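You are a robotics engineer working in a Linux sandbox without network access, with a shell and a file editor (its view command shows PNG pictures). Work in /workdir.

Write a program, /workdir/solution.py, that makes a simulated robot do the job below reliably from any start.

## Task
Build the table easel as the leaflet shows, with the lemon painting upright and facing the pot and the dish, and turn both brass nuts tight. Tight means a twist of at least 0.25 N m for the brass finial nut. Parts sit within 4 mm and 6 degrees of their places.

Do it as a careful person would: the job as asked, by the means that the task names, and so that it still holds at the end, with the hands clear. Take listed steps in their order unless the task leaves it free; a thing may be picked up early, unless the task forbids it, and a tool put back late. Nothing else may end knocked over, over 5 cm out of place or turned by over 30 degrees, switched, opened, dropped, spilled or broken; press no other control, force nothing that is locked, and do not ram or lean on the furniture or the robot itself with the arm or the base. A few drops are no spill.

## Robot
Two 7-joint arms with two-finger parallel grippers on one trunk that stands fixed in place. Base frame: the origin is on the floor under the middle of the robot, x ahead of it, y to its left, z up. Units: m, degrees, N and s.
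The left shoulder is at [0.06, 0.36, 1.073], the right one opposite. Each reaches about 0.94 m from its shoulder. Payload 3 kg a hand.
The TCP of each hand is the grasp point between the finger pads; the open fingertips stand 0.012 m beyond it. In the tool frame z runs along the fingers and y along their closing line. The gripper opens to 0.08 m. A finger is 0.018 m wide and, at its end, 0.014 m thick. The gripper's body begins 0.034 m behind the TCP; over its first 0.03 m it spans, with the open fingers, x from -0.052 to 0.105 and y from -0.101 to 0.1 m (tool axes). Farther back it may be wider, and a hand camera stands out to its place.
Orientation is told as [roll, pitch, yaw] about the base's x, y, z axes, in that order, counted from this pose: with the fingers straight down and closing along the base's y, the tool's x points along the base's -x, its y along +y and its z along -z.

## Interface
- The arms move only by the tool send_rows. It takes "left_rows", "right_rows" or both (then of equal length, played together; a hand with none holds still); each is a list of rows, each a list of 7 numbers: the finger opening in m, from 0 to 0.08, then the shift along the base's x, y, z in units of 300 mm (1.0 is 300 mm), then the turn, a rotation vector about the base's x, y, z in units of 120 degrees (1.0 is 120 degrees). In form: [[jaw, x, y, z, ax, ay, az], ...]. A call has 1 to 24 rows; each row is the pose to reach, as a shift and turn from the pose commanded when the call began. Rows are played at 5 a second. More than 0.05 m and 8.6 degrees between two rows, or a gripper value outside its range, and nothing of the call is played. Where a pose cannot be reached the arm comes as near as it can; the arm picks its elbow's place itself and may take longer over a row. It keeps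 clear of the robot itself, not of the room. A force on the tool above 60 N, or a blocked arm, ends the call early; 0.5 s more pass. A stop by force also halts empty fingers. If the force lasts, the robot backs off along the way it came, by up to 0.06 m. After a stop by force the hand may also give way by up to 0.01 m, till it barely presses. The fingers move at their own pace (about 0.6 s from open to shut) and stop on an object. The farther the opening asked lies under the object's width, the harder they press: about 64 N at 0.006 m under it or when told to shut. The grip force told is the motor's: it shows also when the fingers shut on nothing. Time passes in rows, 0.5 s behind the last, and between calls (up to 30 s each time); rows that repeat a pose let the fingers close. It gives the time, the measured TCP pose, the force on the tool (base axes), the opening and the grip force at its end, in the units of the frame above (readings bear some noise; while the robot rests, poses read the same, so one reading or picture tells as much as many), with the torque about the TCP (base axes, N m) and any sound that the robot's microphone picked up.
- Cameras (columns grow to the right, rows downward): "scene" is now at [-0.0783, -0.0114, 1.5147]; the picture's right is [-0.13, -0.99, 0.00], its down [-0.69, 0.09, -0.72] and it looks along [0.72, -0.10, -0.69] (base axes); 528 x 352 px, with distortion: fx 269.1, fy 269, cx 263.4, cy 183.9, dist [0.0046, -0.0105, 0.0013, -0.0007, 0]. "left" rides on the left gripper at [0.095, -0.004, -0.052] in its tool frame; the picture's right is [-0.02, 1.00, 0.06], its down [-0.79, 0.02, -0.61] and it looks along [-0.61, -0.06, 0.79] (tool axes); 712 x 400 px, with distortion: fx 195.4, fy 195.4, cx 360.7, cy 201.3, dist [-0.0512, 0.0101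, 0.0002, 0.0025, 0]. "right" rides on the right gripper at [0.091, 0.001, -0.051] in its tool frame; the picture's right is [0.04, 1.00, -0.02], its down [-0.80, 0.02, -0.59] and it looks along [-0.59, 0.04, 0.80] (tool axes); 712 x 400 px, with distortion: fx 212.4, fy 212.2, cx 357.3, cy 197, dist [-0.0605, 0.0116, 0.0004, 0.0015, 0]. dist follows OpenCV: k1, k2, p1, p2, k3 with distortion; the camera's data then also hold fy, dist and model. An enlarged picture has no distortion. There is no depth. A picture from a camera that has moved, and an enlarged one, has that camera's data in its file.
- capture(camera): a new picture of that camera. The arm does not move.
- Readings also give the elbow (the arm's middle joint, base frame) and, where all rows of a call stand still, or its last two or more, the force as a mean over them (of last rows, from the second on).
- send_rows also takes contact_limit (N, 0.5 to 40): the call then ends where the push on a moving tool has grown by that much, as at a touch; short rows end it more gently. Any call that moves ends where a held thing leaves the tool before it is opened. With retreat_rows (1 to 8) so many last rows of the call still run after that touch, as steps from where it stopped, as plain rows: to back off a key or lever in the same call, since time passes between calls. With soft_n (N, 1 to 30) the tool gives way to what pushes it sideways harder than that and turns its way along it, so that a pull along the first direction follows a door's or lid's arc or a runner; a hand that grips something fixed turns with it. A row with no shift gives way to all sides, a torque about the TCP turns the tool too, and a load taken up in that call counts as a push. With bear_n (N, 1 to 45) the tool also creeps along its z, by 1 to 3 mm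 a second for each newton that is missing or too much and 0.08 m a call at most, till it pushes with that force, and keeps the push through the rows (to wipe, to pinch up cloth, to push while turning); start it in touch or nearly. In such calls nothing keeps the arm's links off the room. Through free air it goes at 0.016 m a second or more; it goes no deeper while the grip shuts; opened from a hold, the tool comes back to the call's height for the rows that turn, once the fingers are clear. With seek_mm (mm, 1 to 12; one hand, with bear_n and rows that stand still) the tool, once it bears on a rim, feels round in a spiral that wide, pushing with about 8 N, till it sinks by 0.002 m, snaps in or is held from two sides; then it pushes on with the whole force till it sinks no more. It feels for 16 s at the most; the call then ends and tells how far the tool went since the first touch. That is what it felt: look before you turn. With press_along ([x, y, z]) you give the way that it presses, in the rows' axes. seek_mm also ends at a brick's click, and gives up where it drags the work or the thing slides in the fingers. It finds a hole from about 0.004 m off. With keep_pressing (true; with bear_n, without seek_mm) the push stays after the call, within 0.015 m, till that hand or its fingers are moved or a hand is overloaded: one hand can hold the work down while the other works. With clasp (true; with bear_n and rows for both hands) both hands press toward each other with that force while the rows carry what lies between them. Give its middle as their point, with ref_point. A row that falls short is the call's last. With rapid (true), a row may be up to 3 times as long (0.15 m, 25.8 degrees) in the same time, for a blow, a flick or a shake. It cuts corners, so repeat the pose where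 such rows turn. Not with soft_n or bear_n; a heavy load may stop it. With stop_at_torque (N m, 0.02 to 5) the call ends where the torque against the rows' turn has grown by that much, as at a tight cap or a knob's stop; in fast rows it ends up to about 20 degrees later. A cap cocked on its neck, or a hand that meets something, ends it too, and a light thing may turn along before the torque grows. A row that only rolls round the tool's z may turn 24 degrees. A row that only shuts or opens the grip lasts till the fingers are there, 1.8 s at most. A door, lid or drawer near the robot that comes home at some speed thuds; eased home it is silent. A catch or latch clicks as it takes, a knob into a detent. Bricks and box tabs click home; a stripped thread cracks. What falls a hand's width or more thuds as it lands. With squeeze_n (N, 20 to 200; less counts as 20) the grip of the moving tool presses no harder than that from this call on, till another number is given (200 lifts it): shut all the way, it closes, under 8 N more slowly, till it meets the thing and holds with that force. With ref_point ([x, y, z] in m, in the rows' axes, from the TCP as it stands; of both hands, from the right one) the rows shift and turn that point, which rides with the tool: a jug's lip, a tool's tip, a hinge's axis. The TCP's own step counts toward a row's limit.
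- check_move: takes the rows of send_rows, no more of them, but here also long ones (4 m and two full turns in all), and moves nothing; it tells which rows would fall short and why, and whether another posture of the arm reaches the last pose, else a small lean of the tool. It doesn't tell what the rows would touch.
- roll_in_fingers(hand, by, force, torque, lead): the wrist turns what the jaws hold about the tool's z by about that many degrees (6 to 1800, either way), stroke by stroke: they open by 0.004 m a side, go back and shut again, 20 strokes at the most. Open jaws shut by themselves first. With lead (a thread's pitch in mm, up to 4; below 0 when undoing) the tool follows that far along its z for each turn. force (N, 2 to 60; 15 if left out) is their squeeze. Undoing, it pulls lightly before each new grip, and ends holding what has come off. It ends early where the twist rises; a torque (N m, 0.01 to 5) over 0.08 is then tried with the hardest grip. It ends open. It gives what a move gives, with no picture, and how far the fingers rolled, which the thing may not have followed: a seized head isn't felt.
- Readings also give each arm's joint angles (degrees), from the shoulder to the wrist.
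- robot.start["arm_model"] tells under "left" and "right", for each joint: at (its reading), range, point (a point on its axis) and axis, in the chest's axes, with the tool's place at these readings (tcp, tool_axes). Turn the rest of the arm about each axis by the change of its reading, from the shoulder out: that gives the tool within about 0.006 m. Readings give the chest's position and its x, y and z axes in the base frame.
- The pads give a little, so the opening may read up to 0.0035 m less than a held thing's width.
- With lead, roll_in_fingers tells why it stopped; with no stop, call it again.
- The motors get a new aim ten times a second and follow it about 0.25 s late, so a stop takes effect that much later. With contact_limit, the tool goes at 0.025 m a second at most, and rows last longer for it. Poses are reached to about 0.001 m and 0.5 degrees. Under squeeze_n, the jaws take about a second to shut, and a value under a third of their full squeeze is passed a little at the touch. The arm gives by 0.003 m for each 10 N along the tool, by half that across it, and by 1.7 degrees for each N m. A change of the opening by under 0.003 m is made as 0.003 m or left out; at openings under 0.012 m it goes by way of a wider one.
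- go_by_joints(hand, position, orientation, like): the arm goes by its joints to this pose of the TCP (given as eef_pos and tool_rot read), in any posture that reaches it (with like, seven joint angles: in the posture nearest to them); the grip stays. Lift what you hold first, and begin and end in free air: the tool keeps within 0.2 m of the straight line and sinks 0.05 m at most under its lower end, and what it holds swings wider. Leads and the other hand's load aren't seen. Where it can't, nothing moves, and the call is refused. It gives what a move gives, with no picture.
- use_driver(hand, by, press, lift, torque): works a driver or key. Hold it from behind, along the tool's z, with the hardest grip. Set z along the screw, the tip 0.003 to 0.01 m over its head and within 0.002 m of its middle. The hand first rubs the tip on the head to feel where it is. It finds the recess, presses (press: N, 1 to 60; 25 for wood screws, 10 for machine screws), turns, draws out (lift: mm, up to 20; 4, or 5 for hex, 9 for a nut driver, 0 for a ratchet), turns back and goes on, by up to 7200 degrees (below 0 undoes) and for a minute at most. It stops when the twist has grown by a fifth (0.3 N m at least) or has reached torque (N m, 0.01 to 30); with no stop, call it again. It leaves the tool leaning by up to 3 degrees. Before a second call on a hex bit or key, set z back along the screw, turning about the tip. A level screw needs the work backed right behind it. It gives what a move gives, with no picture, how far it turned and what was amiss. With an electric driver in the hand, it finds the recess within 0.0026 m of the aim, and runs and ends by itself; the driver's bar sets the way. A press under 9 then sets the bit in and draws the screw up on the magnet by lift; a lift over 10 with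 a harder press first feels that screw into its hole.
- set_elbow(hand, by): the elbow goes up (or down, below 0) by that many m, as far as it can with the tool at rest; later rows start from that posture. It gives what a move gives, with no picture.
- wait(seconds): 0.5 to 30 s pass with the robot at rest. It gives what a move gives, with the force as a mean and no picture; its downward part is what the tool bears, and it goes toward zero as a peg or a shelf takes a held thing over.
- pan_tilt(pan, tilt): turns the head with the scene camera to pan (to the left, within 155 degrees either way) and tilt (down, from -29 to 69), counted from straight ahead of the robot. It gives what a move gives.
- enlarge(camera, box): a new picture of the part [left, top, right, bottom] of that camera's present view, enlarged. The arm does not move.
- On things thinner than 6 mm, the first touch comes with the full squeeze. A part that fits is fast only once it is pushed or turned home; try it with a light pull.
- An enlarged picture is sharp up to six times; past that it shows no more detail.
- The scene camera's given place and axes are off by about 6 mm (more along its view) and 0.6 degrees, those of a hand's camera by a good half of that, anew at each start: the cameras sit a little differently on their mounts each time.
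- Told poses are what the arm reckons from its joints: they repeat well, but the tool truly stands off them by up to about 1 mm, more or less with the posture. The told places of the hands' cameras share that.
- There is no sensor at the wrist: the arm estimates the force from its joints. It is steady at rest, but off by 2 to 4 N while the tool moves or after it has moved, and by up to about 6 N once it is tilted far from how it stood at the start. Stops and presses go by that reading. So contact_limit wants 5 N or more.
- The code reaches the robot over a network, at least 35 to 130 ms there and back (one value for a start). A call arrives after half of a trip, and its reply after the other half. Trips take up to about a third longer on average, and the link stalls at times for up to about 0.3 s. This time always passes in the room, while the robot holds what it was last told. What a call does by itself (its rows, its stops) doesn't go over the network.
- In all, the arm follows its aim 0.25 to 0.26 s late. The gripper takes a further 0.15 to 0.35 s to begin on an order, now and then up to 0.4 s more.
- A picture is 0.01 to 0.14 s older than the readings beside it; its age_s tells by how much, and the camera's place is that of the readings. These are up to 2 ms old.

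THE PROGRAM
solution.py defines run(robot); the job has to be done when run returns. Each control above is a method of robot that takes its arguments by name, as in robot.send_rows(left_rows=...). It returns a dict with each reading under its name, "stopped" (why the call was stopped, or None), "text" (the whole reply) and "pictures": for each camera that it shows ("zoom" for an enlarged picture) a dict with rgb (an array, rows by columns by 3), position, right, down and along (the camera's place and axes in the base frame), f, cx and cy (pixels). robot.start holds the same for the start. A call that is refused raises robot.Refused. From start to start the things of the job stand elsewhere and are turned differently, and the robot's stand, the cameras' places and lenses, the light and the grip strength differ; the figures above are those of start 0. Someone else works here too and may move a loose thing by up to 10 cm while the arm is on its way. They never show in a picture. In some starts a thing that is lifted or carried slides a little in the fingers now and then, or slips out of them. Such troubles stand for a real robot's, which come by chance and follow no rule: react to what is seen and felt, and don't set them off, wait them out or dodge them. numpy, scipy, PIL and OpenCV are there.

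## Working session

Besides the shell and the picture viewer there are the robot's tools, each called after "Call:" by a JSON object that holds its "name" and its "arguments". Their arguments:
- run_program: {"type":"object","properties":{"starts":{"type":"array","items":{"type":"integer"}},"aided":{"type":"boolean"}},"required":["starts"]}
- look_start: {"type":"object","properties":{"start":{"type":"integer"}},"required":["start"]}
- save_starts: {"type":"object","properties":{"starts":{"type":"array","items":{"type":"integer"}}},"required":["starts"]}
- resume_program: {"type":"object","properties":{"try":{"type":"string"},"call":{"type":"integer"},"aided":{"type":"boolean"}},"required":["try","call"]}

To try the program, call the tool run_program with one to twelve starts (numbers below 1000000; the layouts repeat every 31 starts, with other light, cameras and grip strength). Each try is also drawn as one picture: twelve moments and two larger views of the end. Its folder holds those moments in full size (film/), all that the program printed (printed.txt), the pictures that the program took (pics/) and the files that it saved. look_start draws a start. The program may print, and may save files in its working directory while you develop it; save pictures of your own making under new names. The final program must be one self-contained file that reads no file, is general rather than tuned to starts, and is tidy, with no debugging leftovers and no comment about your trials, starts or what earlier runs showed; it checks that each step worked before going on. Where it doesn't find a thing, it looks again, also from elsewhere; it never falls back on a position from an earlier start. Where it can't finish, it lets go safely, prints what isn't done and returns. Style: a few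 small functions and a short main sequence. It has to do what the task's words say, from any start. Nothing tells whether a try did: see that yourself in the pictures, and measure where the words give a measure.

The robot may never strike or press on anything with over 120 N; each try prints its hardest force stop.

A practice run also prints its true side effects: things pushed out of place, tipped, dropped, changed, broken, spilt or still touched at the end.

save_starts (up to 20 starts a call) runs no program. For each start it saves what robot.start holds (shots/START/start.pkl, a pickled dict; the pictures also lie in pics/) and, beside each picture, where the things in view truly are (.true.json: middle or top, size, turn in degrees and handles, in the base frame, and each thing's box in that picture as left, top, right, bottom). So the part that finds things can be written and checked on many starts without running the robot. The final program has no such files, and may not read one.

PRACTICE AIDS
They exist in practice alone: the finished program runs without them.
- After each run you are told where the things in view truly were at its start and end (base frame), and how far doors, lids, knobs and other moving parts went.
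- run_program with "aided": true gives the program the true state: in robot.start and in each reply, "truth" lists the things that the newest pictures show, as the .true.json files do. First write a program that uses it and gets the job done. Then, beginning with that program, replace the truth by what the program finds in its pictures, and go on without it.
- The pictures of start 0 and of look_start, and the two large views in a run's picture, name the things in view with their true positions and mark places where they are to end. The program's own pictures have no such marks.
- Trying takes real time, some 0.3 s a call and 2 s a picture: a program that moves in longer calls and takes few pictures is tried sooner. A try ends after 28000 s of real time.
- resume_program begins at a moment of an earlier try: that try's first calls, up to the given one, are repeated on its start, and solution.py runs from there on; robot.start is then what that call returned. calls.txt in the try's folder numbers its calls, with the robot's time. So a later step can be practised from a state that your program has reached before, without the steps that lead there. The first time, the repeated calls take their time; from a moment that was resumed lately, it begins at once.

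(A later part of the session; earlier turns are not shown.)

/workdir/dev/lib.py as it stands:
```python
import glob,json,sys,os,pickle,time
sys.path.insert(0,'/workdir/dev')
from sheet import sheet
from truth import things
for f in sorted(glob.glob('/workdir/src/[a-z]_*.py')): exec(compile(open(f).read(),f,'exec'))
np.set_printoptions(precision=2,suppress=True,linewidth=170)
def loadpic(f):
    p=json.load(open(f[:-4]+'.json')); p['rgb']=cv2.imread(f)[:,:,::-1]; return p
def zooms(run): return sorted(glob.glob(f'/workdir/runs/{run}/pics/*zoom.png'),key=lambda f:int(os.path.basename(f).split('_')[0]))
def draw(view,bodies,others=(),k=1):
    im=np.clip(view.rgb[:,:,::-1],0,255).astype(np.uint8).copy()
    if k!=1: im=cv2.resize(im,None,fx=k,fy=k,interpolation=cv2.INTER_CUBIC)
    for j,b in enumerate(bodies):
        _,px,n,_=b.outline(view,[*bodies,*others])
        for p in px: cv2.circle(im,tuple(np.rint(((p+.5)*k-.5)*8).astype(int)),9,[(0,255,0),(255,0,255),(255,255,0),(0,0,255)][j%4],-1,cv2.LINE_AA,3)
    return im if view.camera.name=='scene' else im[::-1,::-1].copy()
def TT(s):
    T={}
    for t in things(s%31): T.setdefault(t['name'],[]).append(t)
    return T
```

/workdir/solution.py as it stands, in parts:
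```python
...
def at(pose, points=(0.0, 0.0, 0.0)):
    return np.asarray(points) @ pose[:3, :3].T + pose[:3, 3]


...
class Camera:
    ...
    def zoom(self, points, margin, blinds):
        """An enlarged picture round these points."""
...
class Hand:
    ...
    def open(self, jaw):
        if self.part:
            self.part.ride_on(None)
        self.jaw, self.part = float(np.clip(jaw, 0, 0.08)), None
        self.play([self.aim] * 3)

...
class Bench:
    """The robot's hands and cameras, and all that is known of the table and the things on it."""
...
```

```bash
cd /workdir; cat src/d_fit.py src/e_find.py; cat dev/mk.py dev/hook.py dev/ed.py dev/tr.sh dev/lg.sh
```

```text
# ---------------------------------------------------------------- fitting models to pictures

VIEW_SPREAD = np.repeat([0.4 * MM, 0.06], 3)
MOUNT_SPREAD = np.repeat([4 * MM, 0.5], 3)
SCALE_SPREAD = 0.04


class Body:
    """A part: its model, the size of a model's mm, its pose on what carries it, and how far it may be off."""

    def __init__(self, kind, pose, scale):
        self.kind, self.shape, self.scale = kind, SHAPES[kind], scale
        self.carrier, self.offset = None, pose
        self.pivot, self.spread = pose[:3, 3], np.zeros((6, 6))

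    @property
    def pose(self):
        return self.carrier.pose @ self.offset if self.carrier else self.offset

    @pose.setter
    def pose(self, pose):
        self.offset = inv(self.carrier.pose) @ pose if self.carrier else pose

    def ride_on(self, carrier):
        self.carrier, self.pose = carrier, self.pose

    def doubt(self, mm, degrees, pivot=None, axes=None):
        """Set the spread of the pose, along and about the axes (the part's own, if none are given)."""
        axes = (self.pose if axes is None else axes)[:3, :3]
        self.pivot = at(self.pose) if pivot is None else pivot
        self.spread = np.zeros((6, 6))
        self.spread[:3, :3] = axes * np.asarray(mm) * MM
        self.spread[3:, 3:] = axes * np.asarray(degrees)
        return self

    def frame(self, x=0.0, y=0.0, z=0.0):
        """The pose of a point of the model."""
        return self.pose @ shift(x * self.scale, y * self.scale, z * self.scale)

    def point(self, x=0.0, y=0.0, z=0.0):
        return at(self.pose, np.array([x, y, z]) * self.scale)

    def local(self, points):
        return (points - self.pose[:3, 3]) @ self.pose[:3, :3] / self.scale

    def corners(self):
        return at(self.pose, self.shape.corners * self.scale)

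    def copy(self, pose=None):
        return Body(self.kind, self.pose if pose is None else pose, self.scale)

    def middle(self):
        return self.point(*self.shape.middle)

    def clearance(self, other):
        """About how far the other body's edges keep outside this one."""
        relative = inv(self.pose) @ other.pose
        points = at(relative, other.shape.wire * other.scale).T / self.scale
        return self.scale * min((normals @ points - offsets[:, None]).max(0).min()
                                for normals, offsets in self.shape.solids)

    def nears(self, other, gap):
        distance = np.linalg.norm(self.middle() - other.middle())
        return (distance < self.shape.radius * self.scale + other.shape.radius * other.scale + gap
                and (other.clearance(self) < gap or self.clearance(other) < gap))

    def hides(self, eye, points, margin):
        """Which points lie behind this body, grown by the margin (mm)."""
        start = self.local(eye)
        rays = self.local(points) - start
        hidden = np.zeros(len(points), bool)
        for normals, offsets in self.shape.solids:
            rate = normals @ rays.T + 1e-9
            reach = (offsets + margin - normals @ start)[:, None] / rate
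            enter = np.where(rate < 0, reach, 0).max(0)
            leave = np.where(rate >= 0, reach, 1).min(0)
            hidden |= enter < np.minimum(leave, 1)
        return hidden

    def outline(self, view, others=()):
        """The edges of this body, and of all that rides on it."""
        group = [self, *(other for other in others if other.carrier is self)]
        return tuple(map(np.concatenate, zip(*(body.edges_in(view, others) for body in group))))

    def edges_in(self, view, others):
        """The edge points that a view shows: place, pixel, pixel normal and pixels moved per m."""
        points, tangent, normal1, normal2, bevel, smooth = np.split(self.shape.edges, [3, 6, 9, 12, 13], 1)
        sight = unit(self.local(view.eye) - points)
        facing = np.c_[(sight * normal1).sum(1), (sight * normal2).sum(1)]
        rim = (facing.max(1) > 0) & (facing.min(1) <= 0)
        seen = np.where(smooth[:, 0] > 0, rim, rim | (facing.min(1) > 0.12))
        both = normal1 + normal2
        out = unit(np.cross(tangent, sight))
        out = np.where(rim[:, None], out * np.sign((out * both).sum(1, keepdims=True)), unit(both))
        points = points + bevel * (out - both / (1 + (normal1 * normal2).sum(1, keepdims=True)))
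        points, tangent = at(self.pose, points[seen] * self.scale), tangent[seen] @ self.pose[:3, :3].T
        keep = view.shows(points) & ~self.hides(view.eye, points, -0.6)
        for other in (*others, *view.blinds):
            if other is not self and keep.any():
                keep[keep] = ~other.hides(view.eye, points[keep], 0.4)
        _, spaced = np.unique(view.project(points[keep]) // 4 @ [1, 1000], return_index=True)
        points, tangent = points[keep][spaced], tangent[keep][spaced]
        pixels = view.project(points)
        rates = np.stack([view.project(points + axis * 1e-5) - pixels for axis in (X, Y, Z)], 2) * 1e5
        normals = unit(np.einsum('nij,nj->ni', rates, tangent))[:, ::-1] * [1, -1]
        return points, pixels, normals, np.einsum('ni,nij->nj', normals, rates)


def clear(bodies, obstacles, gap):
    return not any(body.nears(other, gap) for body in bodies for other in obstacles)


class View:
    """An undistorted picture, with the camera's pose and the arms that stand in it."""

    def __init__(self, picture, camera, blinds=()):
        self.camera, self.blinds = camera, blinds
        self.rgb = cv2.GaussianBlur(np.asarray(picture['rgb'], np.float32), (0, 0), 0.7)
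        self.focal, self.centre = picture['f'], np.array([picture['cx'], picture['cy']])
        self.size = np.array(self.rgb.shape[1::-1])
        self.told = shift(*picture['position'])
        self.told[:3, :3] = np.c_[picture['right'], picture['down'], picture['along']]
        self.pose = self.told @ camera.mount

    @property
    def eye(self):
        return self.pose[:3, 3]

    def error(self):
        return step_to(np.eye(4), inv(self.told @ self.camera.mount) @ self.pose)

    def project(self, points):
        local = (points - self.eye) @ self.pose[:3, :3]
        return local[..., :2] / np.maximum(local[..., 2:], 1e-3) * self.focal + self.centre

    def shows(self, points, border=3):
        pixels = self.project(points)
        return ((pixels > border) & (pixels < self.size - 1 - border)).all(-1)

    def on_level(self, pixels, height):
        """Where the rays through the pixels meet a level plane."""
        flat = (np.asarray(pixels) - self.centre) / self.focal
        rays = flat @ self.pose[:3, :2].T + self.pose[:3, 2]
        return self.eye + rays * (height - self.eye[2]) / np.minimum(rays[..., 2:], -1e-3)

    def colours(self, pixels, image=None):
        return cv2.remap(self.rgb if image is None else image, pixels.astype(np.float32), None,
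                         cv2.INTER_LINEAR, borderMode=cv2.BORDER_REPLICATE)

    def contrast(self, pixels, normals, radius):
        """The strength (0 to 1) of edges at each pixel's distance along the normals."""
        line = pixels[:, None] + normals[:, None] * np.arange(-radius - 1, radius + 2)[:, None]
        tangents = (normals[:, ::-1] * [1, -1])[:, None]
        strip = np.array([self.colours(line + tangents * k) for k in (-2, -1, 0, 1, 2)])
        gain = 0.5 / np.sqrt(cv2.blur(strip[2], (21, 1), borderType=cv2.BORDER_REPLICATE)[:, 1:-1] + 10)
        changes = gain * np.array([(strip[:, :, 2:] - strip[:, :, :-2]).mean(0), (strip[3:] - strip[:2]).sum(0)[:, 1:-1] / 3])
        across, along = np.linalg.norm(changes - 0.5 * changes.mean(3, keepdims=True), axis=3)
        return across / (across + 0.35) * np.clip(1 - 4 * (along / (across + 0.05)) ** 2, 0, 1)


def motion_rates(points, rates, pivot):
    """Pixels moved per m of shift and per degree of turn about the pivot."""
    return np.c_[rates, np.radians(np.cross(points - pivot, rates))]


def search(body, views, others=(), leeway=1):
    """Move the body to where, within its doubt, its outline lies on the strongest edges."""
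    tables, spread = [], body.spread * leeway
    for view in views:
        points, pixels, normals, rates = body.outline(view, others)
        if len(points):
            rates = motion_rates(points, rates, body.pivot) @ spread
            radius = int(np.clip(3 * np.linalg.norm(rates, axis=1).max(), 6, 120))
            tables.append((rates, view.contrast(pixels, normals, radius) ** 2, radius))
    if not tables:
        return
    stacked = np.vstack([rates for rates, _, _ in tables])
    _, gains, directions = np.linalg.svd(np.vstack([stacked / np.sqrt(len(stacked)), np.eye(6)]), False)
    random = np.random.default_rng(0)
    steps = np.vstack([np.zeros(6), random.normal(size=(1500, 6))])
    for blur in np.geomspace(max(gains[0] / 5, 1.5), 1, 6):
        scores = -0.002 * (steps ** 2).sum(1)
        for rates, table, radius in tables:
            table = cv2.GaussianBlur(cv2.dilate(table, np.ones((1, int(blur) | 1))), (0, 1), blur * 0.7)
            index = np.clip(np.rint(steps @ rates.T).astype(int) + radius, 0, 2 * radius)
            scores += table[np.arange(len(table)), index].sum(1) / len(stacked)
        best = steps[np.argsort(-scores)[:30]]
        jitter = random.normal(size=(600, 6)) * np.minimum(0.6 * blur / gains, 0.5) @ directions
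        steps = np.vstack([best, np.repeat(best, 20, axis=0) + jitter])
    body.pose = moved(body.pose, spread @ best[0], body.pivot)


def match(body, view, others, radius):
    """For each point of the outline: how many pixels off the nearest clear edge lies, and its strength."""
    points, pixels, normals, rates = body.outline(view, others)
    if not len(points):
        return points, rates, np.zeros(0), np.zeros(0)
    table = view.contrast(pixels, normals, radius + 1)
    before, here, after = table[:, :-2], table[:, 1:-1], table[:, 2:]
    offsets = np.arange(-radius, radius + 1)
    peaks = here * (here >= before) * (here > after)
    best = np.arange(len(points)), (peaks * np.exp(-(offsets / radius) ** 2)).argmax(1)
    fraction = (after - before)[best] / np.maximum(2 * (2 * here - before - after)[best], 1e-6)
    return points, rates, offsets[best[1]] + np.clip(fraction, -0.5, 0.5), peaks[best]


def agreement(body, views, others=()):
    """The share of the body's outline that lies on edges in the pictures."""
    found = [match(body, view, others, 3) for view in views]
    hits = np.concatenate([(np.abs(offset) < 1.6) * np.clip(strength * 5 - 0.6, 0, 1)
                           for _, _, offset, strength in found])
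    return hits.sum() / max(len(hits), 20)


def refine(bodies, views, others=(), calibrate=False, radii=(6, 4, 3, 3, 2)):
    """Least squares on the bodies' poses and the views' small errors; to calibrate, on mounts and scale too."""
    cameras = list(dict.fromkeys(view.camera for view in views)) if calibrate else []
    blocks = {key: slice(6 * i, 6 * i + 6) for i, key in enumerate([*bodies, *views, *cameras])}
    total = np.concatenate([np.zeros(6 * len(bodies)), *(view.error() / VIEW_SPREAD for view in views),
                            *(step_to(np.eye(4), camera.mount) / MOUNT_SPREAD for camera in cameras), [0]])
    for radius in radii:
        normal, right = np.eye(len(total)), -total
        for body, view in itertools.product(bodies, views):
            points, rates, offset, strength = match(body, view, {*bodies, *others}, radius)
            rows = np.zeros((len(points), len(total)))
            rows[:, blocks[body]] = motion_rates(points, rates, body.pivot) @ body.spread
            own = -motion_rates(points, rates, view.eye) @ np.kron(np.eye(2), view.pose[:3, :3])
            rows[:, blocks[view]] = own * VIEW_SPREAD
            if calibrate:
                rows[:, blocks[view.camera]] = own * MOUNT_SPREAD
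                rows[:, -1] = ((points - at(body.pose)) * rates).sum(1) * SCALE_SPREAD
            weight = strength ** 2 / (1 + (offset / (0.3 * radius)) ** 2) ** 2
            normal, right = normal + rows.T * weight @ rows, right + rows.T @ (weight * offset)
        step = np.linalg.solve(normal, right)
        total = total + step
        for body in bodies:
            body.pose = moved(body.pose, body.spread @ step[blocks[body]], body.pivot)
            body.scale *= 1 + step[-1] * SCALE_SPREAD
        for view in views:
            change = step[blocks[view.camera]] * MOUNT_SPREAD if calibrate else 0
            view.pose = view.pose @ moved(np.eye(4), step[blocks[view]] * VIEW_SPREAD + change)
        for camera in cameras:
            camera.mount = camera.mount @ moved(np.eye(4), step[blocks[camera]] * MOUNT_SPREAD)


# ---------------------------------------------------------------- finding parts

CELL = 2 * MM
SEEN = 0.5        # the share of a part's outline that has to show where the part is said to be
SURE = 0.7        # the share that ends a search
GLIMPSED = 0.3    # the same from close by, where faint edges are blurred


def edge_maps(views, grid, height):
    """How clearly the views agree on an edge in each cell of a level plane, for 12 directions."""
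    points = np.dstack([grid, np.full(grid.shape[:2], height)]).astype(np.float32)
    total, count = 0, 1
    for view in views:
        flat = np.sqrt(view.colours(view.project(points)) + 10)
        flat -= 0.5 * flat.mean(2, keepdims=True)
        doubled = ((cv2.Sobel(flat, -1, 1, 0) - 1j * cv2.Sobel(flat, -1, 0, 1)) ** 2).sum(2)
        seen = view.shows(points, 5)
        total, count = total + seen * doubled / (np.abs(doubled) + 4), count + seen
    return [(total / count * np.exp(-2j * np.radians(15 * k))).real.clip(0).astype(np.float32) for k in range(12)]


def candidates(body, views, area, count, slack=1):
    """Copies of the body in the likeliest poses that it takes by sliding and turning within the area."""
    points, tangent, normal1, normal2, _, smooth = np.split(body.shape.edges, [3, 6, 9, 12, 13], 1)
    sharp = (smooth[:, 0] == 0) | (normal1 @ body.pose[2, :3] * (normal2 @ body.pose[2, :3]) <= 0)
    points, tangent = at(body.pose, points * body.scale), tangent @ body.pose[:3, :3].T
    chosen = np.random.default_rng(0).permutation(np.flatnonzero(sharp & (np.abs(tangent[:, 2]) < 0.05)))[:90]
    heights = points[chosen, 2].round(3)
    directions = np.degrees(np.arctan2(tangent[chosen, 1], tangent[chosen, 0]))
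    arms = points[chosen] - body.point()
    reach = int(np.linalg.norm(arms[:, :2], axis=1).max() / CELL) + 1
    rows, columns = (np.ptp(area, axis=0) / CELL).astype(int)
    grid = area.min(0) + (np.moveaxis(np.indices((rows + 2 * reach, columns + 2 * reach)), 0, 2) - reach) * CELL
    maps = {height: [cv2.GaussianBlur(m, (0, 0), 0.6 * slack) for m in edge_maps(views, grid, height)]
            for height in set(heights)}
    found, period = [], 360 // len(ALIKE[body.kind]) if tilt_of(body.pose) < 10 else 360
    for first in range(0, period, 90):
        best, best_yaw = np.zeros((2, rows, columns), np.float32)
        for yaw in np.arange(first, min(first + 90, period), min(15, np.degrees((1 + slack) / reach))):
            cells = np.rint(at(turn(Z * yaw), arms)[:, :2] / CELL).astype(int) + reach
            score = sum(maps[height][round((direction + yaw) / 15) % 12][i:i + rows, j:j + columns]
                        for height, direction, (i, j) in zip(heights, directions, cells))
            best_yaw[score > best], best = yaw, np.maximum(best, score)
        peaks = np.argwhere((best == cv2.dilate(best, np.ones((7, 7)))) & (best > 0))
        found += [(-best[i, j], *grid[i + reach, j + reach] - body.point()[:2], best_yaw[i, j]) for i, j in peaks]
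    return [body.copy(moved(body.pose, np.array([x, y, 0, 0, 0, yaw]))) for _, x, y, yaw in sorted(found)[:count]]


def standing(body, mm, degrees=3):
    """Doubt the pose of a thing that stands on something level; an upright may lean a little."""
    lean = 0.5 * (body.kind == 'upright')
    return body.doubt(np.multiply(mm, [1, 1, 0.3]), [lean, lean, degrees], axes=np.eye(4))


def best_of(guesses, views, others, mm=1.5, degrees=3):
    """The guess that agrees best with the pictures once it is fitted to them, and how well it does."""
    for guess in guesses:
        search(standing(guess, mm, degrees), views, others)
    return max([(None, 0), *((guess, agreement(guess, views, others)) for guess in guesses)], key=lambda x: x[1])


def face_colours(body, side, xs, zs, views, others):
    """The colours on a grid of the body's front (side -1) or back (1), in each view that shows that face."""
    points = at(body.pose, [np.array([x, side * body.shape.corners[:, 1].max(), z]) * body.scale for x in xs for z in zs])
    return [view.colours(view.project(points[None]))[0] for view in views
            if side * unit(view.eye - points[0]) @ body.pose[:3, 1] > 0.25 and view.shows(points).all()
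            and not any(other.hides(view.eye, points, 0).any() for other in (*others, *view.blinds))]


def orient_upright(upright, views, others):
    """Turn an upright's model so that its cross hole lies where the pictures show a break in the grain."""
    def roughness(angle):
        turned, levels = upright.copy(upright.pose @ turn(Z * angle)), PEG_LEVEL + np.arange(-8, 9)
        lines = [np.log(colours.sum(1) + 30) for side in (-1, 1) for colours in face_colours(turned, side, [0], levels, views, others)]
        return np.mean([abs(line[4:] - line[:-4]).max() for line in lines] or [0.12])

    upright.pose = upright.pose @ turn(Z * max((0, 90), key=roughness))


def orient_painting(painting, views, others):
    """Turn the painting's model so that its front is the face with the lemons, not the plain one."""
    votes = sum(side if np.log((colours[:, 2] + 10) / (colours[:, 0] + 10)).std() > 0.22 else -side for side in (-1, 1)
                for colours in face_colours(painting, side, range(-48, 49, 3), range(26, 80, 3), views, others))
    painting.pose = painting.pose @ turn(Z * (180 if votes > 0 else 0))


# mk.py stop [halt] [run:k ...] [extra.py] : build solution.py with the harness
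import sys,glob,pickle,base64,zlib
s=''.join(open(f).read().rstrip('\n')+'\n\n\n' for f in sorted(glob.glob('/workdir/src/[a-z]_*.py')))
a=sys.argv[1:]
if a[:1]==['final']: s=s.rstrip('\n')+'\n'
else:
    s+=open('/workdir/dev/hook.py').read()+f'STOP={a[0]}\nHALT={"halt" in a}\n'; R=[]
    for x in a[1:]:
        if ':' in x:
            r,k=x.split(':'); k=int(k); L=lambda k:pickle.load(open(f'/workdir/runs/{r}/state{k:02d}.pkl','rb'))
            t=[float(l.split()[1]) for l in open(f'/workdir/runs/{r}/log.txt') if f'== {k} ' in l][0]
            R.append((t,k,L(2),L(k))); print(r,'call',L(k)['n'],'t',t)
        if x.endswith('.py'): s+=open(x).read()
    if R: s+=f'RESUME={base64.b64encode(zlib.compress(pickle.dumps(R)))!r}\n'
compile(s,'s','exec'); open('/workdir/solution.py','w').write(s)
# ---- dev harness
import pickle,time,sys,base64,traceback,zlib
np.set_printoptions(precision=1,suppress=True,linewidth=200)
LOG=open('log.txt','w',buffering=1)
ARM=open('arm.pkl','wb')
class S: n=0; t=0; last={}; truth={}; k=0; pic=0; bench=None; t0=time.time()
def log(*a): print(f'{S.n:4d} {S.t:5.0f}',*a,file=LOG)
NAME={'base':'easel base','upright':'easel upright','brace':'easel brace','peg':'ledge peg','ledge':'easel ledge','painting':'lemon painting','clamp':'dark clamp bar','rail':'easel head rail','pot':'blue water pot','dish':'white paint dish','nut':'brass finial nut'}
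K6=np.array([1e3,1e3,1e3,1,1,1])
def extra(o): return [l for l in o['text'].split('\n') if l.strip() and not l.startswith(('left_','right_','time','chest','head','stops so','left joints','right joints','taken','hardest press'))and 'as much as was asked' not in l and 'times; it has' not in l]
class Proxy:
    def __init__(s,r): s.r=r; s.start=r.start; s.Refused=r.Refused
    def __getattr__(s,n):
        f=getattr(s.r,n)
        def g(**k):
            try: o=f(**k)
            except s.Refused as e: log('!! REFUSED',n,str(e)[:200]); raise
            S.n+=1; S.t=o.get('time',S.t); S.last={**s.r.start,**S.last,**o}
            N={}
            if n in('send_rows','go_by_joints'): pickle.dump((S.n,{k:v for k,v in o.items() if k.startswith(('left','right'))}),ARM); ARM.flush()
            for t in o.get('truth') or []: N.setdefault(t['name'],[]).append(t)
            if n in('enlarge','capture'): S.truth.update(N)
            if n not in('enlarge','capture','pan_tilt') and extra(o): log('   >',n,' | '.join(extra(o))[:400].replace('; the commanded pose is now the measured one',''))
            return o
        return g
def draw(view,bodies,others=()):
    im=np.clip(view.rgb[:,:,::-1],0,255).astype(np.uint8).copy()
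    for j,b in enumerate(bodies):
        for p in b.outline(view,[*bodies,*others])[1]: cv2.circle(im,tuple(np.rint(p*8).astype(int)),6,[(0,255,0),(255,0,255),(255,255,0),(0,0,255)][j%4],-1,cv2.LINE_AA,3)
    return im if view.camera.name=='scene' else im[::-1,::-1]
def vs_truth(b):
    T=S.truth.get(NAME.get(b.kind))
    if not T: return ''
    t=min(T,key=lambda t:np.linalg.norm(b.middle()-t['centre'])); return f"T{(b.middle()-t['centre'])*1e3}t{t.get('tilt')}"
def state(B):
    T=B.things
    return dict(things=[(b.kind,b.pose,b.scale,T.index(b.carrier) if b.carrier in T else None) for b in T],fitted={k:T.index(b) for k,b in B.fitted.items()},missing=list(B.missing),level=B.level,scale=B.scale,mounts=[c.mount for c in (B.head,B.hands[0].camera,B.hands[1].camera)],n=S.n)
def restore(B,s):
    B.things=[Body(k,p,sc) for k,p,sc,_ in s['things']]
    for b,t in zip(B.things,s['things']):
        if t[3] is not None: b.ride_on(B.things[t[3]])
    B.fitted={k:B.things[i] for k,i in s['fitted'].items()}; B.missing=s['missing']; B.level=s['level']; B.scale=s['scale']
    for c,m in zip((B.head,B.hands[0].camera,B.hands[1].camera),s['mounts']): c.mount=m
def wrapf(name,owner=None):
    def deco(w):
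        f=getattr(owner,name) if owner else globals()[name]
        g=lambda *a,**k:w(f,*a,**k); g.__name__=name
        setattr(owner,name,g) if owner else globals().__setitem__(name,g)
    return deco
@wrapf('zoom',Camera)
def _(f,*a):
    v=f(*a); v.n=S.n; S.pic+=1; return v
@wrapf('measure')
def _(f,B,bodies,views,*a,**k):
    before=[b.pose for b in bodies]
    pickle.dump(dict(things=[(b.kind,b.pose,b.scale) for b in B.things if b not in bodies],bodies=[(b.kind,b.pose,b.scale,b.pivot,b.spread) for b in bodies],views=[(v.n,v.camera.name,v.camera.mount,[(b.kind,b.pose) for b in v.blinds]) for v in views]),open(f'm{S.n:04d}.pkl','wb'))
    try: return f(B,bodies,views,*a,**k)
    finally:
        log('  meas',*[f'| {b.kind[:3]} {step_to(p,b.pose)*K6} a'+','.join(f'{agreement(b,[v],B.things)*100:.0f}' for v in views)+vs_truth(b) for b,p in zip(bodies,before)])
        ims=[cv2.resize(draw(v,bodies,B.things),(712,400)) for v in views]; ims+=[ims[0]*0]*(len(ims)%2)*(len(ims)>1)
        cv2.imwrite(f'm{S.n:04d}.jpg',np.vstack([np.hstack(ims[i:i+2]) for i in range(0,len(ims),2)]),[1,85])
@wrapf('feel',Hand)
def _(f,h,goal,*a,**k):
    r=f(h,goal,*a,**k); log('  feel',h.name,r,'short',step_to(h.pose,goal)[:3]*1e3,'F',h.force); return r
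@wrapf('shut_on',Hand)
def _(f,h,part,w):
    try: return f(h,part,w)
    finally: log(' grip',h.name,part.kind,f'{h.width*1e3:.1f}/{w*1e3:.1f}',part.local(at(h.pose)),coordinates(h,h.pose)[3:],S.last[h.name+'_grasp_force'])
@wrapf('advance')
def _(f,h,j,d,*a):
    e=step_to(np.eye(4),inv(j.pose())@h.part.pose)*K6; r=f(h,j,d,*a); log(' advance',j.kind,'from',e,'to',d,f'got {r:.1f}'); return r
@wrapf('line_up')
def _(f,h,j,o):
    E=[]; fo=h.follow
    def follow(*a,**k): fo(*a,**k); E.append((step_to(np.eye(4),inv(j.pose(BRINK,o))@h.part.pose)*K6)[[0,2 if j.kind=='peg' else 1,5]])
    h.follow=follow
    try: f(h,j,o)
    finally: del h.follow; log('  line',*E)
@wrapf('tighten')
def _(f,B,h,n):
    y=yaw_of(h.pose); r=f(B,h,n); log(' TIGHT',r,round(wrap(y-yaw_of(h.pose)))); return r
@wrapf('review')
def _(f,B):
    n=S.pic; old=list(B.things); f(B)
    if S.pic-n>6: log(' review took',S.pic-n,'new',[(b.kind,b.point()*1e3,round(tilt_of(b.pose))) for b in B.things if b not in old],'missing',B.missing)
for _n in ('put_aside','make_room','pull_rack','free_hands','park'):
    @wrapf(_n)
    def _(f,B,*a,**k): log(' '+f.__name__,*[getattr(x,'kind','') for x in a[:1]]); return f(B,*a,**k)
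RESUME=None
@wrapf('attempt')
def _(f,B,step,*a):
    S.k+=1; S.bench=B
    if RESUME:
        _,k,s1,sk=min(pickle.loads(zlib.decompress(base64.b64decode(RESUME))),key=lambda r:abs(r[0]-B.hands[0].robot.start['time']))
        if S.k==1: restore(B,s1); pickle.dump(s1,open('state02.pkl','wb')); S.n+=sk['n']
        if S.k<k: return
        if S.k==k: restore(B,sk)
    if S.k>STOP: raise SystemExit
    pickle.dump(state(B),open(f'state{S.k:02d}.pkl','wb'))
    log(f'== {S.k}',step.__name__,*[x for x in a if isinstance(x,(str,int))],f'real {time.time()-S.t0:.0f} cpu {time.process_time():.0f}')
    r=f(B,step,*a)
    if step.__name__=='survey': log(' scale',B.scale*1e3,'level',B.level,B.missing,*[f'{b.kind[:3]}{vs_truth(b)}' for b in B.things])
    return r
HALT=False
def _init(s,m):
    Exception.__init__(s,m); log('!! TROUBLE',m,[f.name for f in traceback.extract_stack() if f.name not in('_','<lambda>','_init')][-4:])
    if HALT and 'should be' not in m: raise SystemExit
@wrapf('sight')
def _(f,B,part,j,*a):
    f(B,part,j,*a)
    if not part.carrier: log(' SITS',part.kind,step_to(np.eye(4),inv(j.pose(j.depth))@part.pose)*K6)
Trouble.__init__=_init
STOP=99
@wrapf('run')
def _(f,robot):
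    try: f(Proxy(robot))
    except SystemExit: pass
    except Exception: log('!! CRASH',traceback.format_exc()); raise
    log('END',f'real {time.time()-S.t0:.0f} cpu {time.process_time():.0f}')
import glob
def P(f): return '/workdir/'+f if '/' in f else glob.glob(f'/workdir/src/{f}_*.py')[0]
def sub(f,a,b,n=1):
    f=P(f); s=open(f).read(); assert a in s,(f,a); open(f,'w').write(s.replace(a,b,n))
def cut(f,a,b,new):
    f=P(f); s=open(f).read(); i=s.index(a); j=s.index(b,i+1) if b else len(s); open(f,'w').write(s[:i]+new+s[j:])
#!/bin/bash
# tr.sh NNN : troubles of a batch
for d in /workdir/runs/$1_*; do echo "## $(basename $d) $(tail -1 $d/log.txt | cut -c1-60)"; awk '/ == /{h=$4" "$5" "$6" "$7} /!!|review took/{s=$0; gsub(/; the commanded pose[^[]*/," ",s); gsub(/.run., |.attempt., |stopped in |TROUBLE |\x27/,"",s); gsub(/ +/," ",s); print (h!=p?"["h"]":"  ") substr(s,1,'${2:-170}'); p=h}' $d/log.txt; done
#!/bin/bash
# lg.sh run from to [width]
awk -v a=$2 -v b=$3 '$1>=a && $1<=b' /workdir/runs/$1/log.txt | sed -E 's/ +/ /g; s/-0\. /0 /g; s/0\. /0 /g; s/\[ /[/g; s/ \]/]/g; s/^ ?([0-9]+) [0-9]+/\1/' | cut -c1-${4:-150}
```

```bash
cd /workdir; dev/lg.sh 036_start125 180 200; echo; dev/lg.sh 036_start131 185 215; echo; dev/lg.sh 036_start127 385 400
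```

```text
183 meas | bra [0.4 0.7 0.2 0.3 -0.3 0.1] a87,93T[-0.2 -0.1 1.9]t0 | bas [0 0.6 0.5 0 0 0.1] a75,96T[-0.7 -0.1 0.7]t0
183 SITS brace [-0.3 0.2 0.2 -0.1 0.5 0]
183 == 6 fit brace 1 real 367 cpu 30
188 put_aside brace
190 meas | bra [0.3 0.7 0 0 0 0] a87T[0.4 0.3 1.1]t0
192 feel right False short [-0.1 0.4 0] F [-1.2, 0.1, 2.1]
193 > send_rows stopped in row 1 (right hand): the force on the tool passed its limit at 60 N (the readings are from after the stop)
193 !! TROUBLE the fingers missed the brace ['put_aside', 'lift', 'take', 'shut_on']
193 grip right brace 48.6/53.1 [1. 0.7 28.4] [107.3 0 0 0] 0.0
193 free_hands
199 put_aside brace

185 feel right True short [0.7 0.4 -5.8] F [-0.6, 1.8, 1.2]
185 advance brace from [0.5 0.1 2. 0.1 0 -0.1] to 16 got 9.2
189 meas | bra [0.4 -0.1 0.3 -0.1 0 0.1] a98,88T[-0.8 -0.5 0.5]t0 | bas [0.1 0.2 0.2 0 0 0] a92,96T[-0.6 -0.7 0.7]t0
189 SITS brace [0 0.4 0.3 0.1 -0.1 0.1]
189 == 6 fit brace 1 real 395 cpu 35
194 put_aside brace
196 meas | bra [-0.2 1. 0 0 0 -0.2] a95T[0.1 0.8 0.7]t0
198 feel right False short [0.1 0 0.2] F [-1.1, -0.4, 1.3]
199 !! TROUBLE the fingers missed the brace ['put_aside', 'lift', 'take', 'shut_on']
199 grip right brace 44.8/52.2 [-0.2 0.1 27.3] [75.8 -9.3 1.7 0] 38.0
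199 free_hands
205 put_aside brace
207 meas | bra [1.9 -0.1 0 0 0 0.2] a90T[0 1.7 0.7]t0
209 feel right False short [0 0.4 0] F [-0.2, 2.1, 2.3]
210 !! TROUBLE the fingers missed the brace ['put_aside', 'lift', 'take', 'shut_on']
210 grip right brace 40.3/52.2 [-0.9 1.4 30.4] [75.7 -9.5 1.3 0] 37.5
210 free_hands

391 review took 7 new [] missing []
393 meas | led [-0.2 -0.1 0 0 0 -0.1] a99T[1.5 0.5 0.3]t0
395 feel left True short [0.5 -1.1 1.3] F [-1.1, 2.0, 2.0]
395 !! TROUBLE the fingers met something on their way to the ledge ['fit', 'fetch', 'lift', 'take']
395 free_hands
```

```bash
cd /workdir; dev/lg.sh 036_start130 465 590 190 | grep -v '>' | head -70
```

```text
469 feel right True short [14. -7.7 1.] F [-4.5, -0.2, 2.6]
477 meas | peg [-0.7 0.7 -0.9 -0.8 -0.8 -0.4] a87,79T[1.2 -0.9 0.7]t1 | bas [0 0.2 0.4 0 0 -0.2] a83,98T[1.3 0.4 0.1]t0
477 meas | upr [0 0.1 0 0 0 0] a80,75T[1.6 -0.3 0.7]t0
477 SITS peg [-0.1 -0.1 -0.6 1. -0.6 -0.3]
477 == 10 fit ledge 0 real 1262 cpu 59
484 review took 7 new [] missing []
486 meas | led [0.1 0.5 0 0 0 0] a100T[1. 0 0.]t0
488 feel left False short [1.2 -1.2 2.4] F [0.3, 1.6, 1.4]
489 grip left ledge 41.9/42.3 [-16.2 1.5 14.8] [3.1 -0.6 9.2 0] 35.6
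495 meas | led [-0.5 0.2 -0.8 -0.1 0.1 -0.3] a81,87T[0.2 -0.7 -0.9]t1
500 meas | led [1. 2.4 0.4 0.1 -0.2 0.1] a49,49,89,85T[1.4 1.7 -0.2]t1 | bas [-1.5 0.1 0.1 0 0 -0.3] a89,0,84,76T[-0.3 0.2 -0.2]t0
500 meas | upr [0 0 0 0 0 -0.] a92,0,98,97T[0.1 -0.1 0.4]t0 | upr [0.1 0.1 0.2 0 0 0] a45,0,90,96T[0 -0.6 0.6]t0
506 line [-0.5 -1.8 -0.2] [-0.1 -0.9 -0.2] [-0.2 -1.2 -0.2] [-0.6 -0.7 -0.2] [-0.1 -1. -0.2]
507 feel left True short [1.1 -0.7 -25.9] F [0.4, 1.3, -0.5]
507 advance ledge from [-0.1 -1. 2.1 -0.2 -0.1 -0.2] to 30 got 0.6
513 line [-0.4 0 0.3] [0 -0.4 0.3] [0 -0.3 0.3] [0.1 -0.4 0] [0.2 -0.4 0]
514 feel left True short [0.2 -0.2 -28.] F [-0.7, 0.1, 1.3]
514 advance ledge from [0.2 0.2 2.3 0.1 -0.2 0] to 30 got 0.6
516 line [0.1 -0.2 0]
517 feel left True short [-0.2 0.4 -27.8] F [1.2, 1.7, 1.3]
517 advance ledge from [0.1 -0.7 2.1 0.1 -0.2 0] to 30 got 0.8
524 meas | led [0.3 0.8 -0.2 0 -0.3 0.1] a49,59,93,90T[1.6 3. -1.]t0 | bas [-0.1 0 0.1 0 0 0] a93,0,92,78T[-0.4 0.1 -0.2]t0
524 meas | upr [0 -0.1 0 0 0 0] a96,0,97,95T[0 -0.2 0.4]t0 | upr [0.1 0.1 0.1 0 0 0] a50,0,79,93T[0 -0.6 0.5]t0
529 line [-0.6 -0.5 0.1] [0 -0.5 0.2] [0 -0.3 0.2] [0 -0.2 0.2]
530 feel left True short [-0.4 -0.5 -28.6] F [-0.6, 1.1, 2.9]
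530 advance ledge from [0 -0.2 3.1 0 -0.2 0.2] to 30 got 0.9
534 line [-0.2 -1.2 -0.3] [0.3 -0.4 0.1] [0.2 -0.2 0.1]
535 feel left True short [0.7 0.4 -28.1] F [0.5, 2.0, 2.4]
535 advance ledge from [0.8 -0.2 2.5 -0.1 0.1 0.1] to 30 got 0.8
541 line [-0.3 -0.4 0.1] [-0.4 0.2 0.1] [-0.3 0.3 0.1] [-0.3 0.3 0.1] [-0.3 0.3 0.1]
542 feel left True short [-0.8 -0.4 -28.2] F [0.4, 1.2, 1.3]
542 advance ledge from [-0.9 0.3 2.6 -0.1 0.1 0.1] to 30 got 0.8
549 meas | led [0.1 -0.1 -0.3 0 0 0] a47,60,91,89T[1.3 3.1 -0.3]t1 | bas [0.1 0.2 0.1 0 0 0] a91,0,93,80T[-0.2 0.4 -0.2]t0
549 meas | upr [0.1 0 -0.1 0 0 0] a94,0,97,96T[0.2 0.2 0.3]t0 | upr [0.1 0.1 0.1 0 0 0] a55,0,76,94T[0.1 -0.3 0.5]t0
555 line [0 -1.1 0] [-0.3 -0.7 0] [-0.3 -0.5 0] [0.4 0.1 -0.2] [0.3 0.3 -0.2]
556 feel left True short [0.3 0.2 -27.8] F [0.0, 1.0, -0.2]
556 advance ledge from [0.9 1. 2.4 0.1 0.1 -0.2] to 30 got 1.0
560 line [-0.7 -0.5 -0.2] [0.2 0 0.3] [0.1 0 0.3]
561 feel left True short [-0.3 -0.6 -27.8] F [0.4, 0.3, 1.1]
561 advance ledge from [-0.6 -0.6 2.3 0.1 0.1 0.3] to 30 got 0.8
564 line [0.5 -1. -0.1] [-0.1 0.1 -0.1]
565 feel left True short [-0.1 0.6 -27.1] F [0.2, 0.7, -0.6]
565 advance ledge from [0.6 -0.6 1.7 -0.2 -0.2 -0.1] to 30 got 1.0
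572 meas | led [-0.2 -0.1 0.3 -0.1 -0.1 0] a49,50,92,92T[0.8 3.1 -0.3]t1 | bas [0 0 0.2 0 0 0] a90,0,90,80T[-0.2 0.3 -0.1]t0
572 meas | upr [0 -0.2 0 0 0 0] a90,0,95,90T[0.1 0 0.5]t0 | upr [0.1 0.1 0.2 0 0 -0.1] a55,0,85,95T[0.1 -0.4 0.6]t0
578 line [-0.2 -1.3 0] [0.5 -0.3 -0.1] [-0.2 -0.3 0] [0.2 -0.3 -0.1] [0.2 -0.2 -0.1]
579 feel left True short [0.5 0.4 -27.4] F [2.2, 0.6, 2.4]
579 advance ledge from [-0.4 0.5 2.2 0.2 0.1 -0.1] to 30 got 0.8
581 !! TROUBLE the ledge does not go in ['run', 'attempt', 'fit', 'set_in']
581 free_hands
581 park 
585 meas | led [-2.5 -1.4 -0.7 0.2 -0.1 -0.1] a82,99T[-0.1 0.4 -0.5]t1
587 feel left True short [0 -0.6 -13.6] F [-0.2, -0.1, 0.8]
```

View /workdir/runs/036_start130/m0524.jpg

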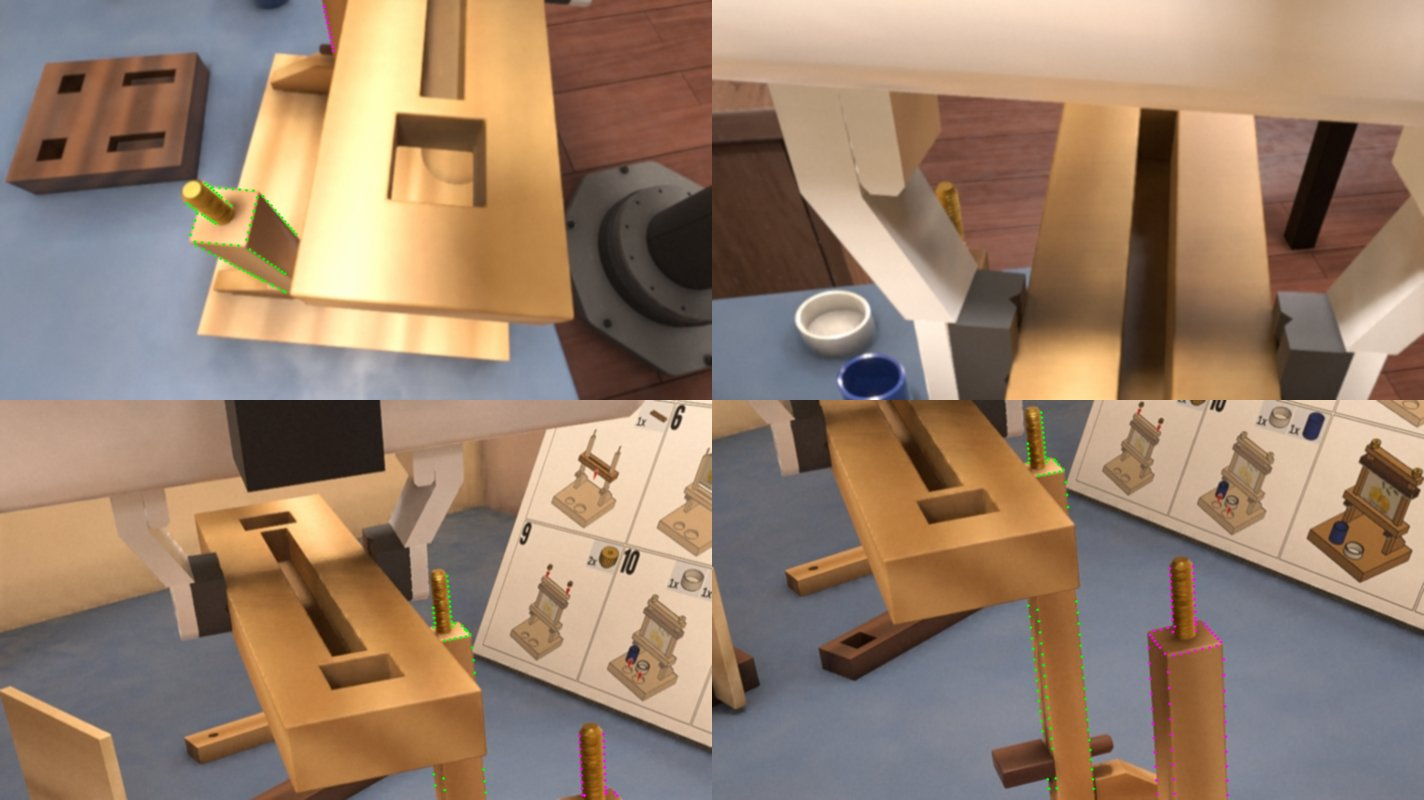

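```bash
cd /workdir; dev/lg.sh 036_start130 590 680 190 | grep -v '>' | head -60
```

```text
595 meas | led [1.3 0.2 0 0 0 0.1] a100T[1.3 0.8 -0.1]t0
597 feel left False short [0.9 -0.1 -0.4] F [1.3, 1.7, -0.2]
598 grip left ledge 41.9/42.3 [-0.8 0.5 14.6] [30.3 2.2 -5. 0] 34.7
604 meas | led [0.7 1.3 0 -0.1 -0.4 0.1] a96,90T[-0.1 -0.2 -0.4]t0
609 meas | led [-0.3 0.3 -0.2 0 0 -0.1] a59,82,98,87T[0 0.3 -0.6]t0 | bas [-1.2 -0.1 -0.2 0 0 -0.1] a90,30,95,86T[0.1 -0.2 -0.5]t0
609 meas | upr [0.1 0 0 0 0 0] a86,0,95,93T[0.4 -0.4 0.1]t0 | upr [0 0.1 0.1 0 0 0] a40,30,10,91T[0.5 -1. 0.3]t0
613 line [0.2 -1.1 0.3] [-0.1 -0.3 -0.2] [-0.1 -0.2 -0.2]
614 feel left False short [-0.1 -0.5 -0.3] F [1.8, 1.8, 1.4]
614 advance ledge from [-0.1 -0.2 2.4 -0.3 -0.1 -0.2] to 30 got 29.3
616 feel right False short [-0.8 0.9 -0.2] F [1.6, -1.3, 0.4]
617 grip right ledge 42.2/42.3 [94.7 0.2 13.3] [74.8 50.1 -13.1 0] 34.6
622 feel right True short [-0.8 0.7 -5.6] F [-0.6, -0.4, 2.0]
622 advance ledge from [-0.5 0.5 -28.2 -0.2 -0.1 -0.1] to 124 got 118.3
628 meas | led [0 0.9 0.4 0.5 -0.1 0.4] a95,95,90,85T[0.4 0.6 1.1]t0 | bas [0.7 -0.1 -0.7 0 0 0.2] a80,68,53,74T[0.8 -0.3 -1.]t0
628 meas | upr [0 -0.1 0.1 0 0 0] a84,45,0,0T[0.8 -0.3 -0.2]t0 | upr [-0.1 -0.1 0 0 0 0.1] a35,67,6,31T[1.3 -1.1 -0.4]t0
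628 SITS ledge [-0.7 -0.8 1. 0 0.5 0.2]
628 == 11 fit painting 0 real 1581 cpu 67
635 meas | pai [-0.3 1. 0 0 0 0] a96T[0.5 0.5 -0.2]t0
637 feel left False short [0.4 0 0.4] F [-0.4, 0.9, 1.4]
638 grip left painting 7.0/7.7 [0.2 0.5 84.6] [102.6 0.4 -0.3 0] 34.9
644 meas | pai [-0.9 -2.6 -3.3 -2. 0.7 -0.1] a87,67T[0.1 -1.2 -3.]t1
649 meas | pai [1.4 2.3 4.4 1.8 -0.6 -0.4] a100,69,100,100T[0.8 0.2 1.3]t2 | bas [-0.5 0.5 -0.8 0 0 0] a76,89,75,77T[0.7 0.4 -1.1]t0
649 meas | led [0 -0.2 0 0 0 -0.1] a90,94,97,97T[1.1 0.3 0]t0
653 line [0.4 -1.7 0] [0.4 -0.6 0] [-0.4 -0.1 0]
654 feel left True short [-0.1 0.1 -5.4] F [-0.2, 0.2, 1.0]
654 advance painting from [-0.4 -0.1 2. -0.1 0.3 0] to 17 got 10.5
660 meas | pai [0.1 -0.1 4.9 0.2 -0.5 -0.1] a0,88,100,100T[0.7 0 5.3]t0 | bas [0 0.2 -0.6 0 0 -0.1] a54,87,65,70T[0.7 0.6 -0.9]t0
660 meas | led [0 0 0.1 0 0 0.1] a61,80,83,79T[1. 0.6 0.2]t0
660 SITS painting [0.4 0.2 4.7 0.5 0.3 -0.3]
660 free_hands
669 meas | pai [-0.3 -0.1 -1.7 0 -0.6 0.2] a99,99,96,100T[1.1 -0.1 -0.5]t0 | bas [-0.9 0.4 -0.6 0 0 0] a80,81,87,89T[0.6 0.3 -0.9]t0
669 meas | led [0.2 -0.1 0 0 0 0.1] a96,96,94,91T[1.1 0.3 0.1]t0
669 SITS painting [0.3 0.5 -1. 0.6 0.2 0.2]
669 == 12 fit clamp 0 real 1650 cpu 72
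673 meas | cla [0.4 0.3 0 0 0 -0.1] a100T[1.5 -0.1 0.4]t0
675 feel left False short [0.6 -0.6 -0.5] F [0.0, 1.1, 0.7]
676 grip left clamp 28.2/28.8 [0 0.5 14.4] [19.5 0 0.1 0] 34.9
```

```bash
cd /workdir/dev; cat xlib.py | head -40; cat rm.py; cat o1.py | head -30; cat > /tmp/x.py <<'E'

def run(robot):
    out=[]
    B=Bench(robot)
    for h in B.hands:
        for jaw in (0.08,0.03):
            h.open(jaw)
            for s in (-1,1):
                v=h.camera.zoom(at(h.pose,[0,s*(jaw/2+0.004),0.002]),0.02,[])
                out.append((h.name,h.pose,h.width,s,dict(rgb=v.rgb.astype(np.uint8),f=v.focal,c=v.centre,told=v.told)))
    pickle.dump(out,open('pads.pkl','wb'))
E
python mk.py 99; cat /tmp/x.py >> ../solution.py
```

```text
def mid(robot,blob):
    m=pickle.loads(zlib.decompress(base64.b64decode(blob))); B=Bench(robot)
    B.things=[Body(k,p,s) for k,p,s,*_ in m['things']+m['bodies']]; B.scale=B.the('base').scale; B.level=B.the('base').corners()[:,2].min()
    for _,n,mt,_ in m['views']: B.hands[n=='right'].camera.mount=mt
    return B
def show(h,tag=''):
    l=S.last;n=h.name; log(tag,at(h.pose)*1000,'F',l[n+'_ft_force'],'T',l[n+'_torque'],'w',l[n+'_width'])
def tr(B,*kinds):
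    B.hands[0].robot.capture(camera='left')
    for k in kinds: log('   truth',k,[(t['centre'],t['yaw'],t.get('tilt')) for t in S.truth.get(NAME[k],[])])
# offline replay of measurements
from lib import *
class Cam:
    def __init__(s,n,m): s.name=n; s.mount=m
def loadm(run,n):
    d=f'/workdir/runs/{run}'; m=pickle.load(open(f'{d}/m{n:04d}.pkl','rb')); Zs=zooms(run)
    en=[int(l.split()[0]) for l in open(d+'/calls.txt') if 'enlarge' in l]; en=en[len(en)-len(Zs):]
    off=0
    things=[Body(*t[:3]) for t in m['things']]; bodies=[]
    for k,p,s,pv,sp in m['bodies']: b=Body(k,p,s); b.pivot,b.spread=pv,sp; bodies.append(b)
    views=[View(loadpic(Zs[en.index(c+off)]),Cam(nm,mt),[Body(k,p,MM) for k,p in bl]) for c,nm,mt,bl in m['views']]
    return bodies,views,things+bodies
def crop(v,bodies,things,p,k=3,w=712,h=400):
    im=draw(v,bodies,things,k); im=im if v.camera.name=='scene' else im[::-1,::-1]
    im=cv2.getRectSubPix(np.ascontiguousarray(im),(w,h),tuple(v.project(p)*k)); return im if v.camera.name=='scene' else im[::-1,::-1].copy()
if __name__=='__main__':
    ims=[]
    for n in sys.argv[2:]:
        b,vs,t=loadm(sys.argv[1],int(n))
        for x in b: search(x,vs,t)
        refine(b,vs,t)
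        ims+=[crop(v,b,t,b[0].point(0,0,8),2.5) for v in vs[::len(vs)//2]]
    sheet(ims,'/tmp/s.jpg',2)
from rm import *
def survey_views(run):
    s=pickle.load(open(f'/workdir/runs/{run}/state02.pkl','rb')); T=[Body(*t[:3]) for t in s['things']]
    C=[Cam(n,m) for n,m in zip(('scene','left','right'),s['mounts'])]
    return T,[View(loadpic(f),C[i]) for f,i in zip(zooms(run),(0,0,1,1,2,2,1,1,2,2))]
if __name__=='__main__':
  ims=[]
  for run in sys.argv[1:]:
    T,vs=survey_views(run); U=[b for b in T if b.kind=='upright']
    for u in U:
        for a in (0,90):
            t=u.copy(u.pose@turn(Z*a))
            print(run,round(yaw_of(t.pose)),[(i,round(float(np.log((b+c).sum()/h.sum()/2)),2)) for i,v in enumerate(vs) for sd in(-1,1) for b,h,c in face_colours(t,sd,[0],PEG_LEVEL+np.array([-10,0,10]),[v],[x for x in T if x is not u])])
    p=(U[0].point(0,0,90)+U[1].point(0,0,90))/2
    for v in vs:
        if v.shows(p): ims.append(cv2.resize(cv2.getRectSubPix(v.rgb[:,:,::-1].clip(0,255).astype(np.uint8),(110,110),tuple(v.project(p))),None,fx=3,fy=3))
  sheet(ims,'/tmp/s.jpg',4)
```

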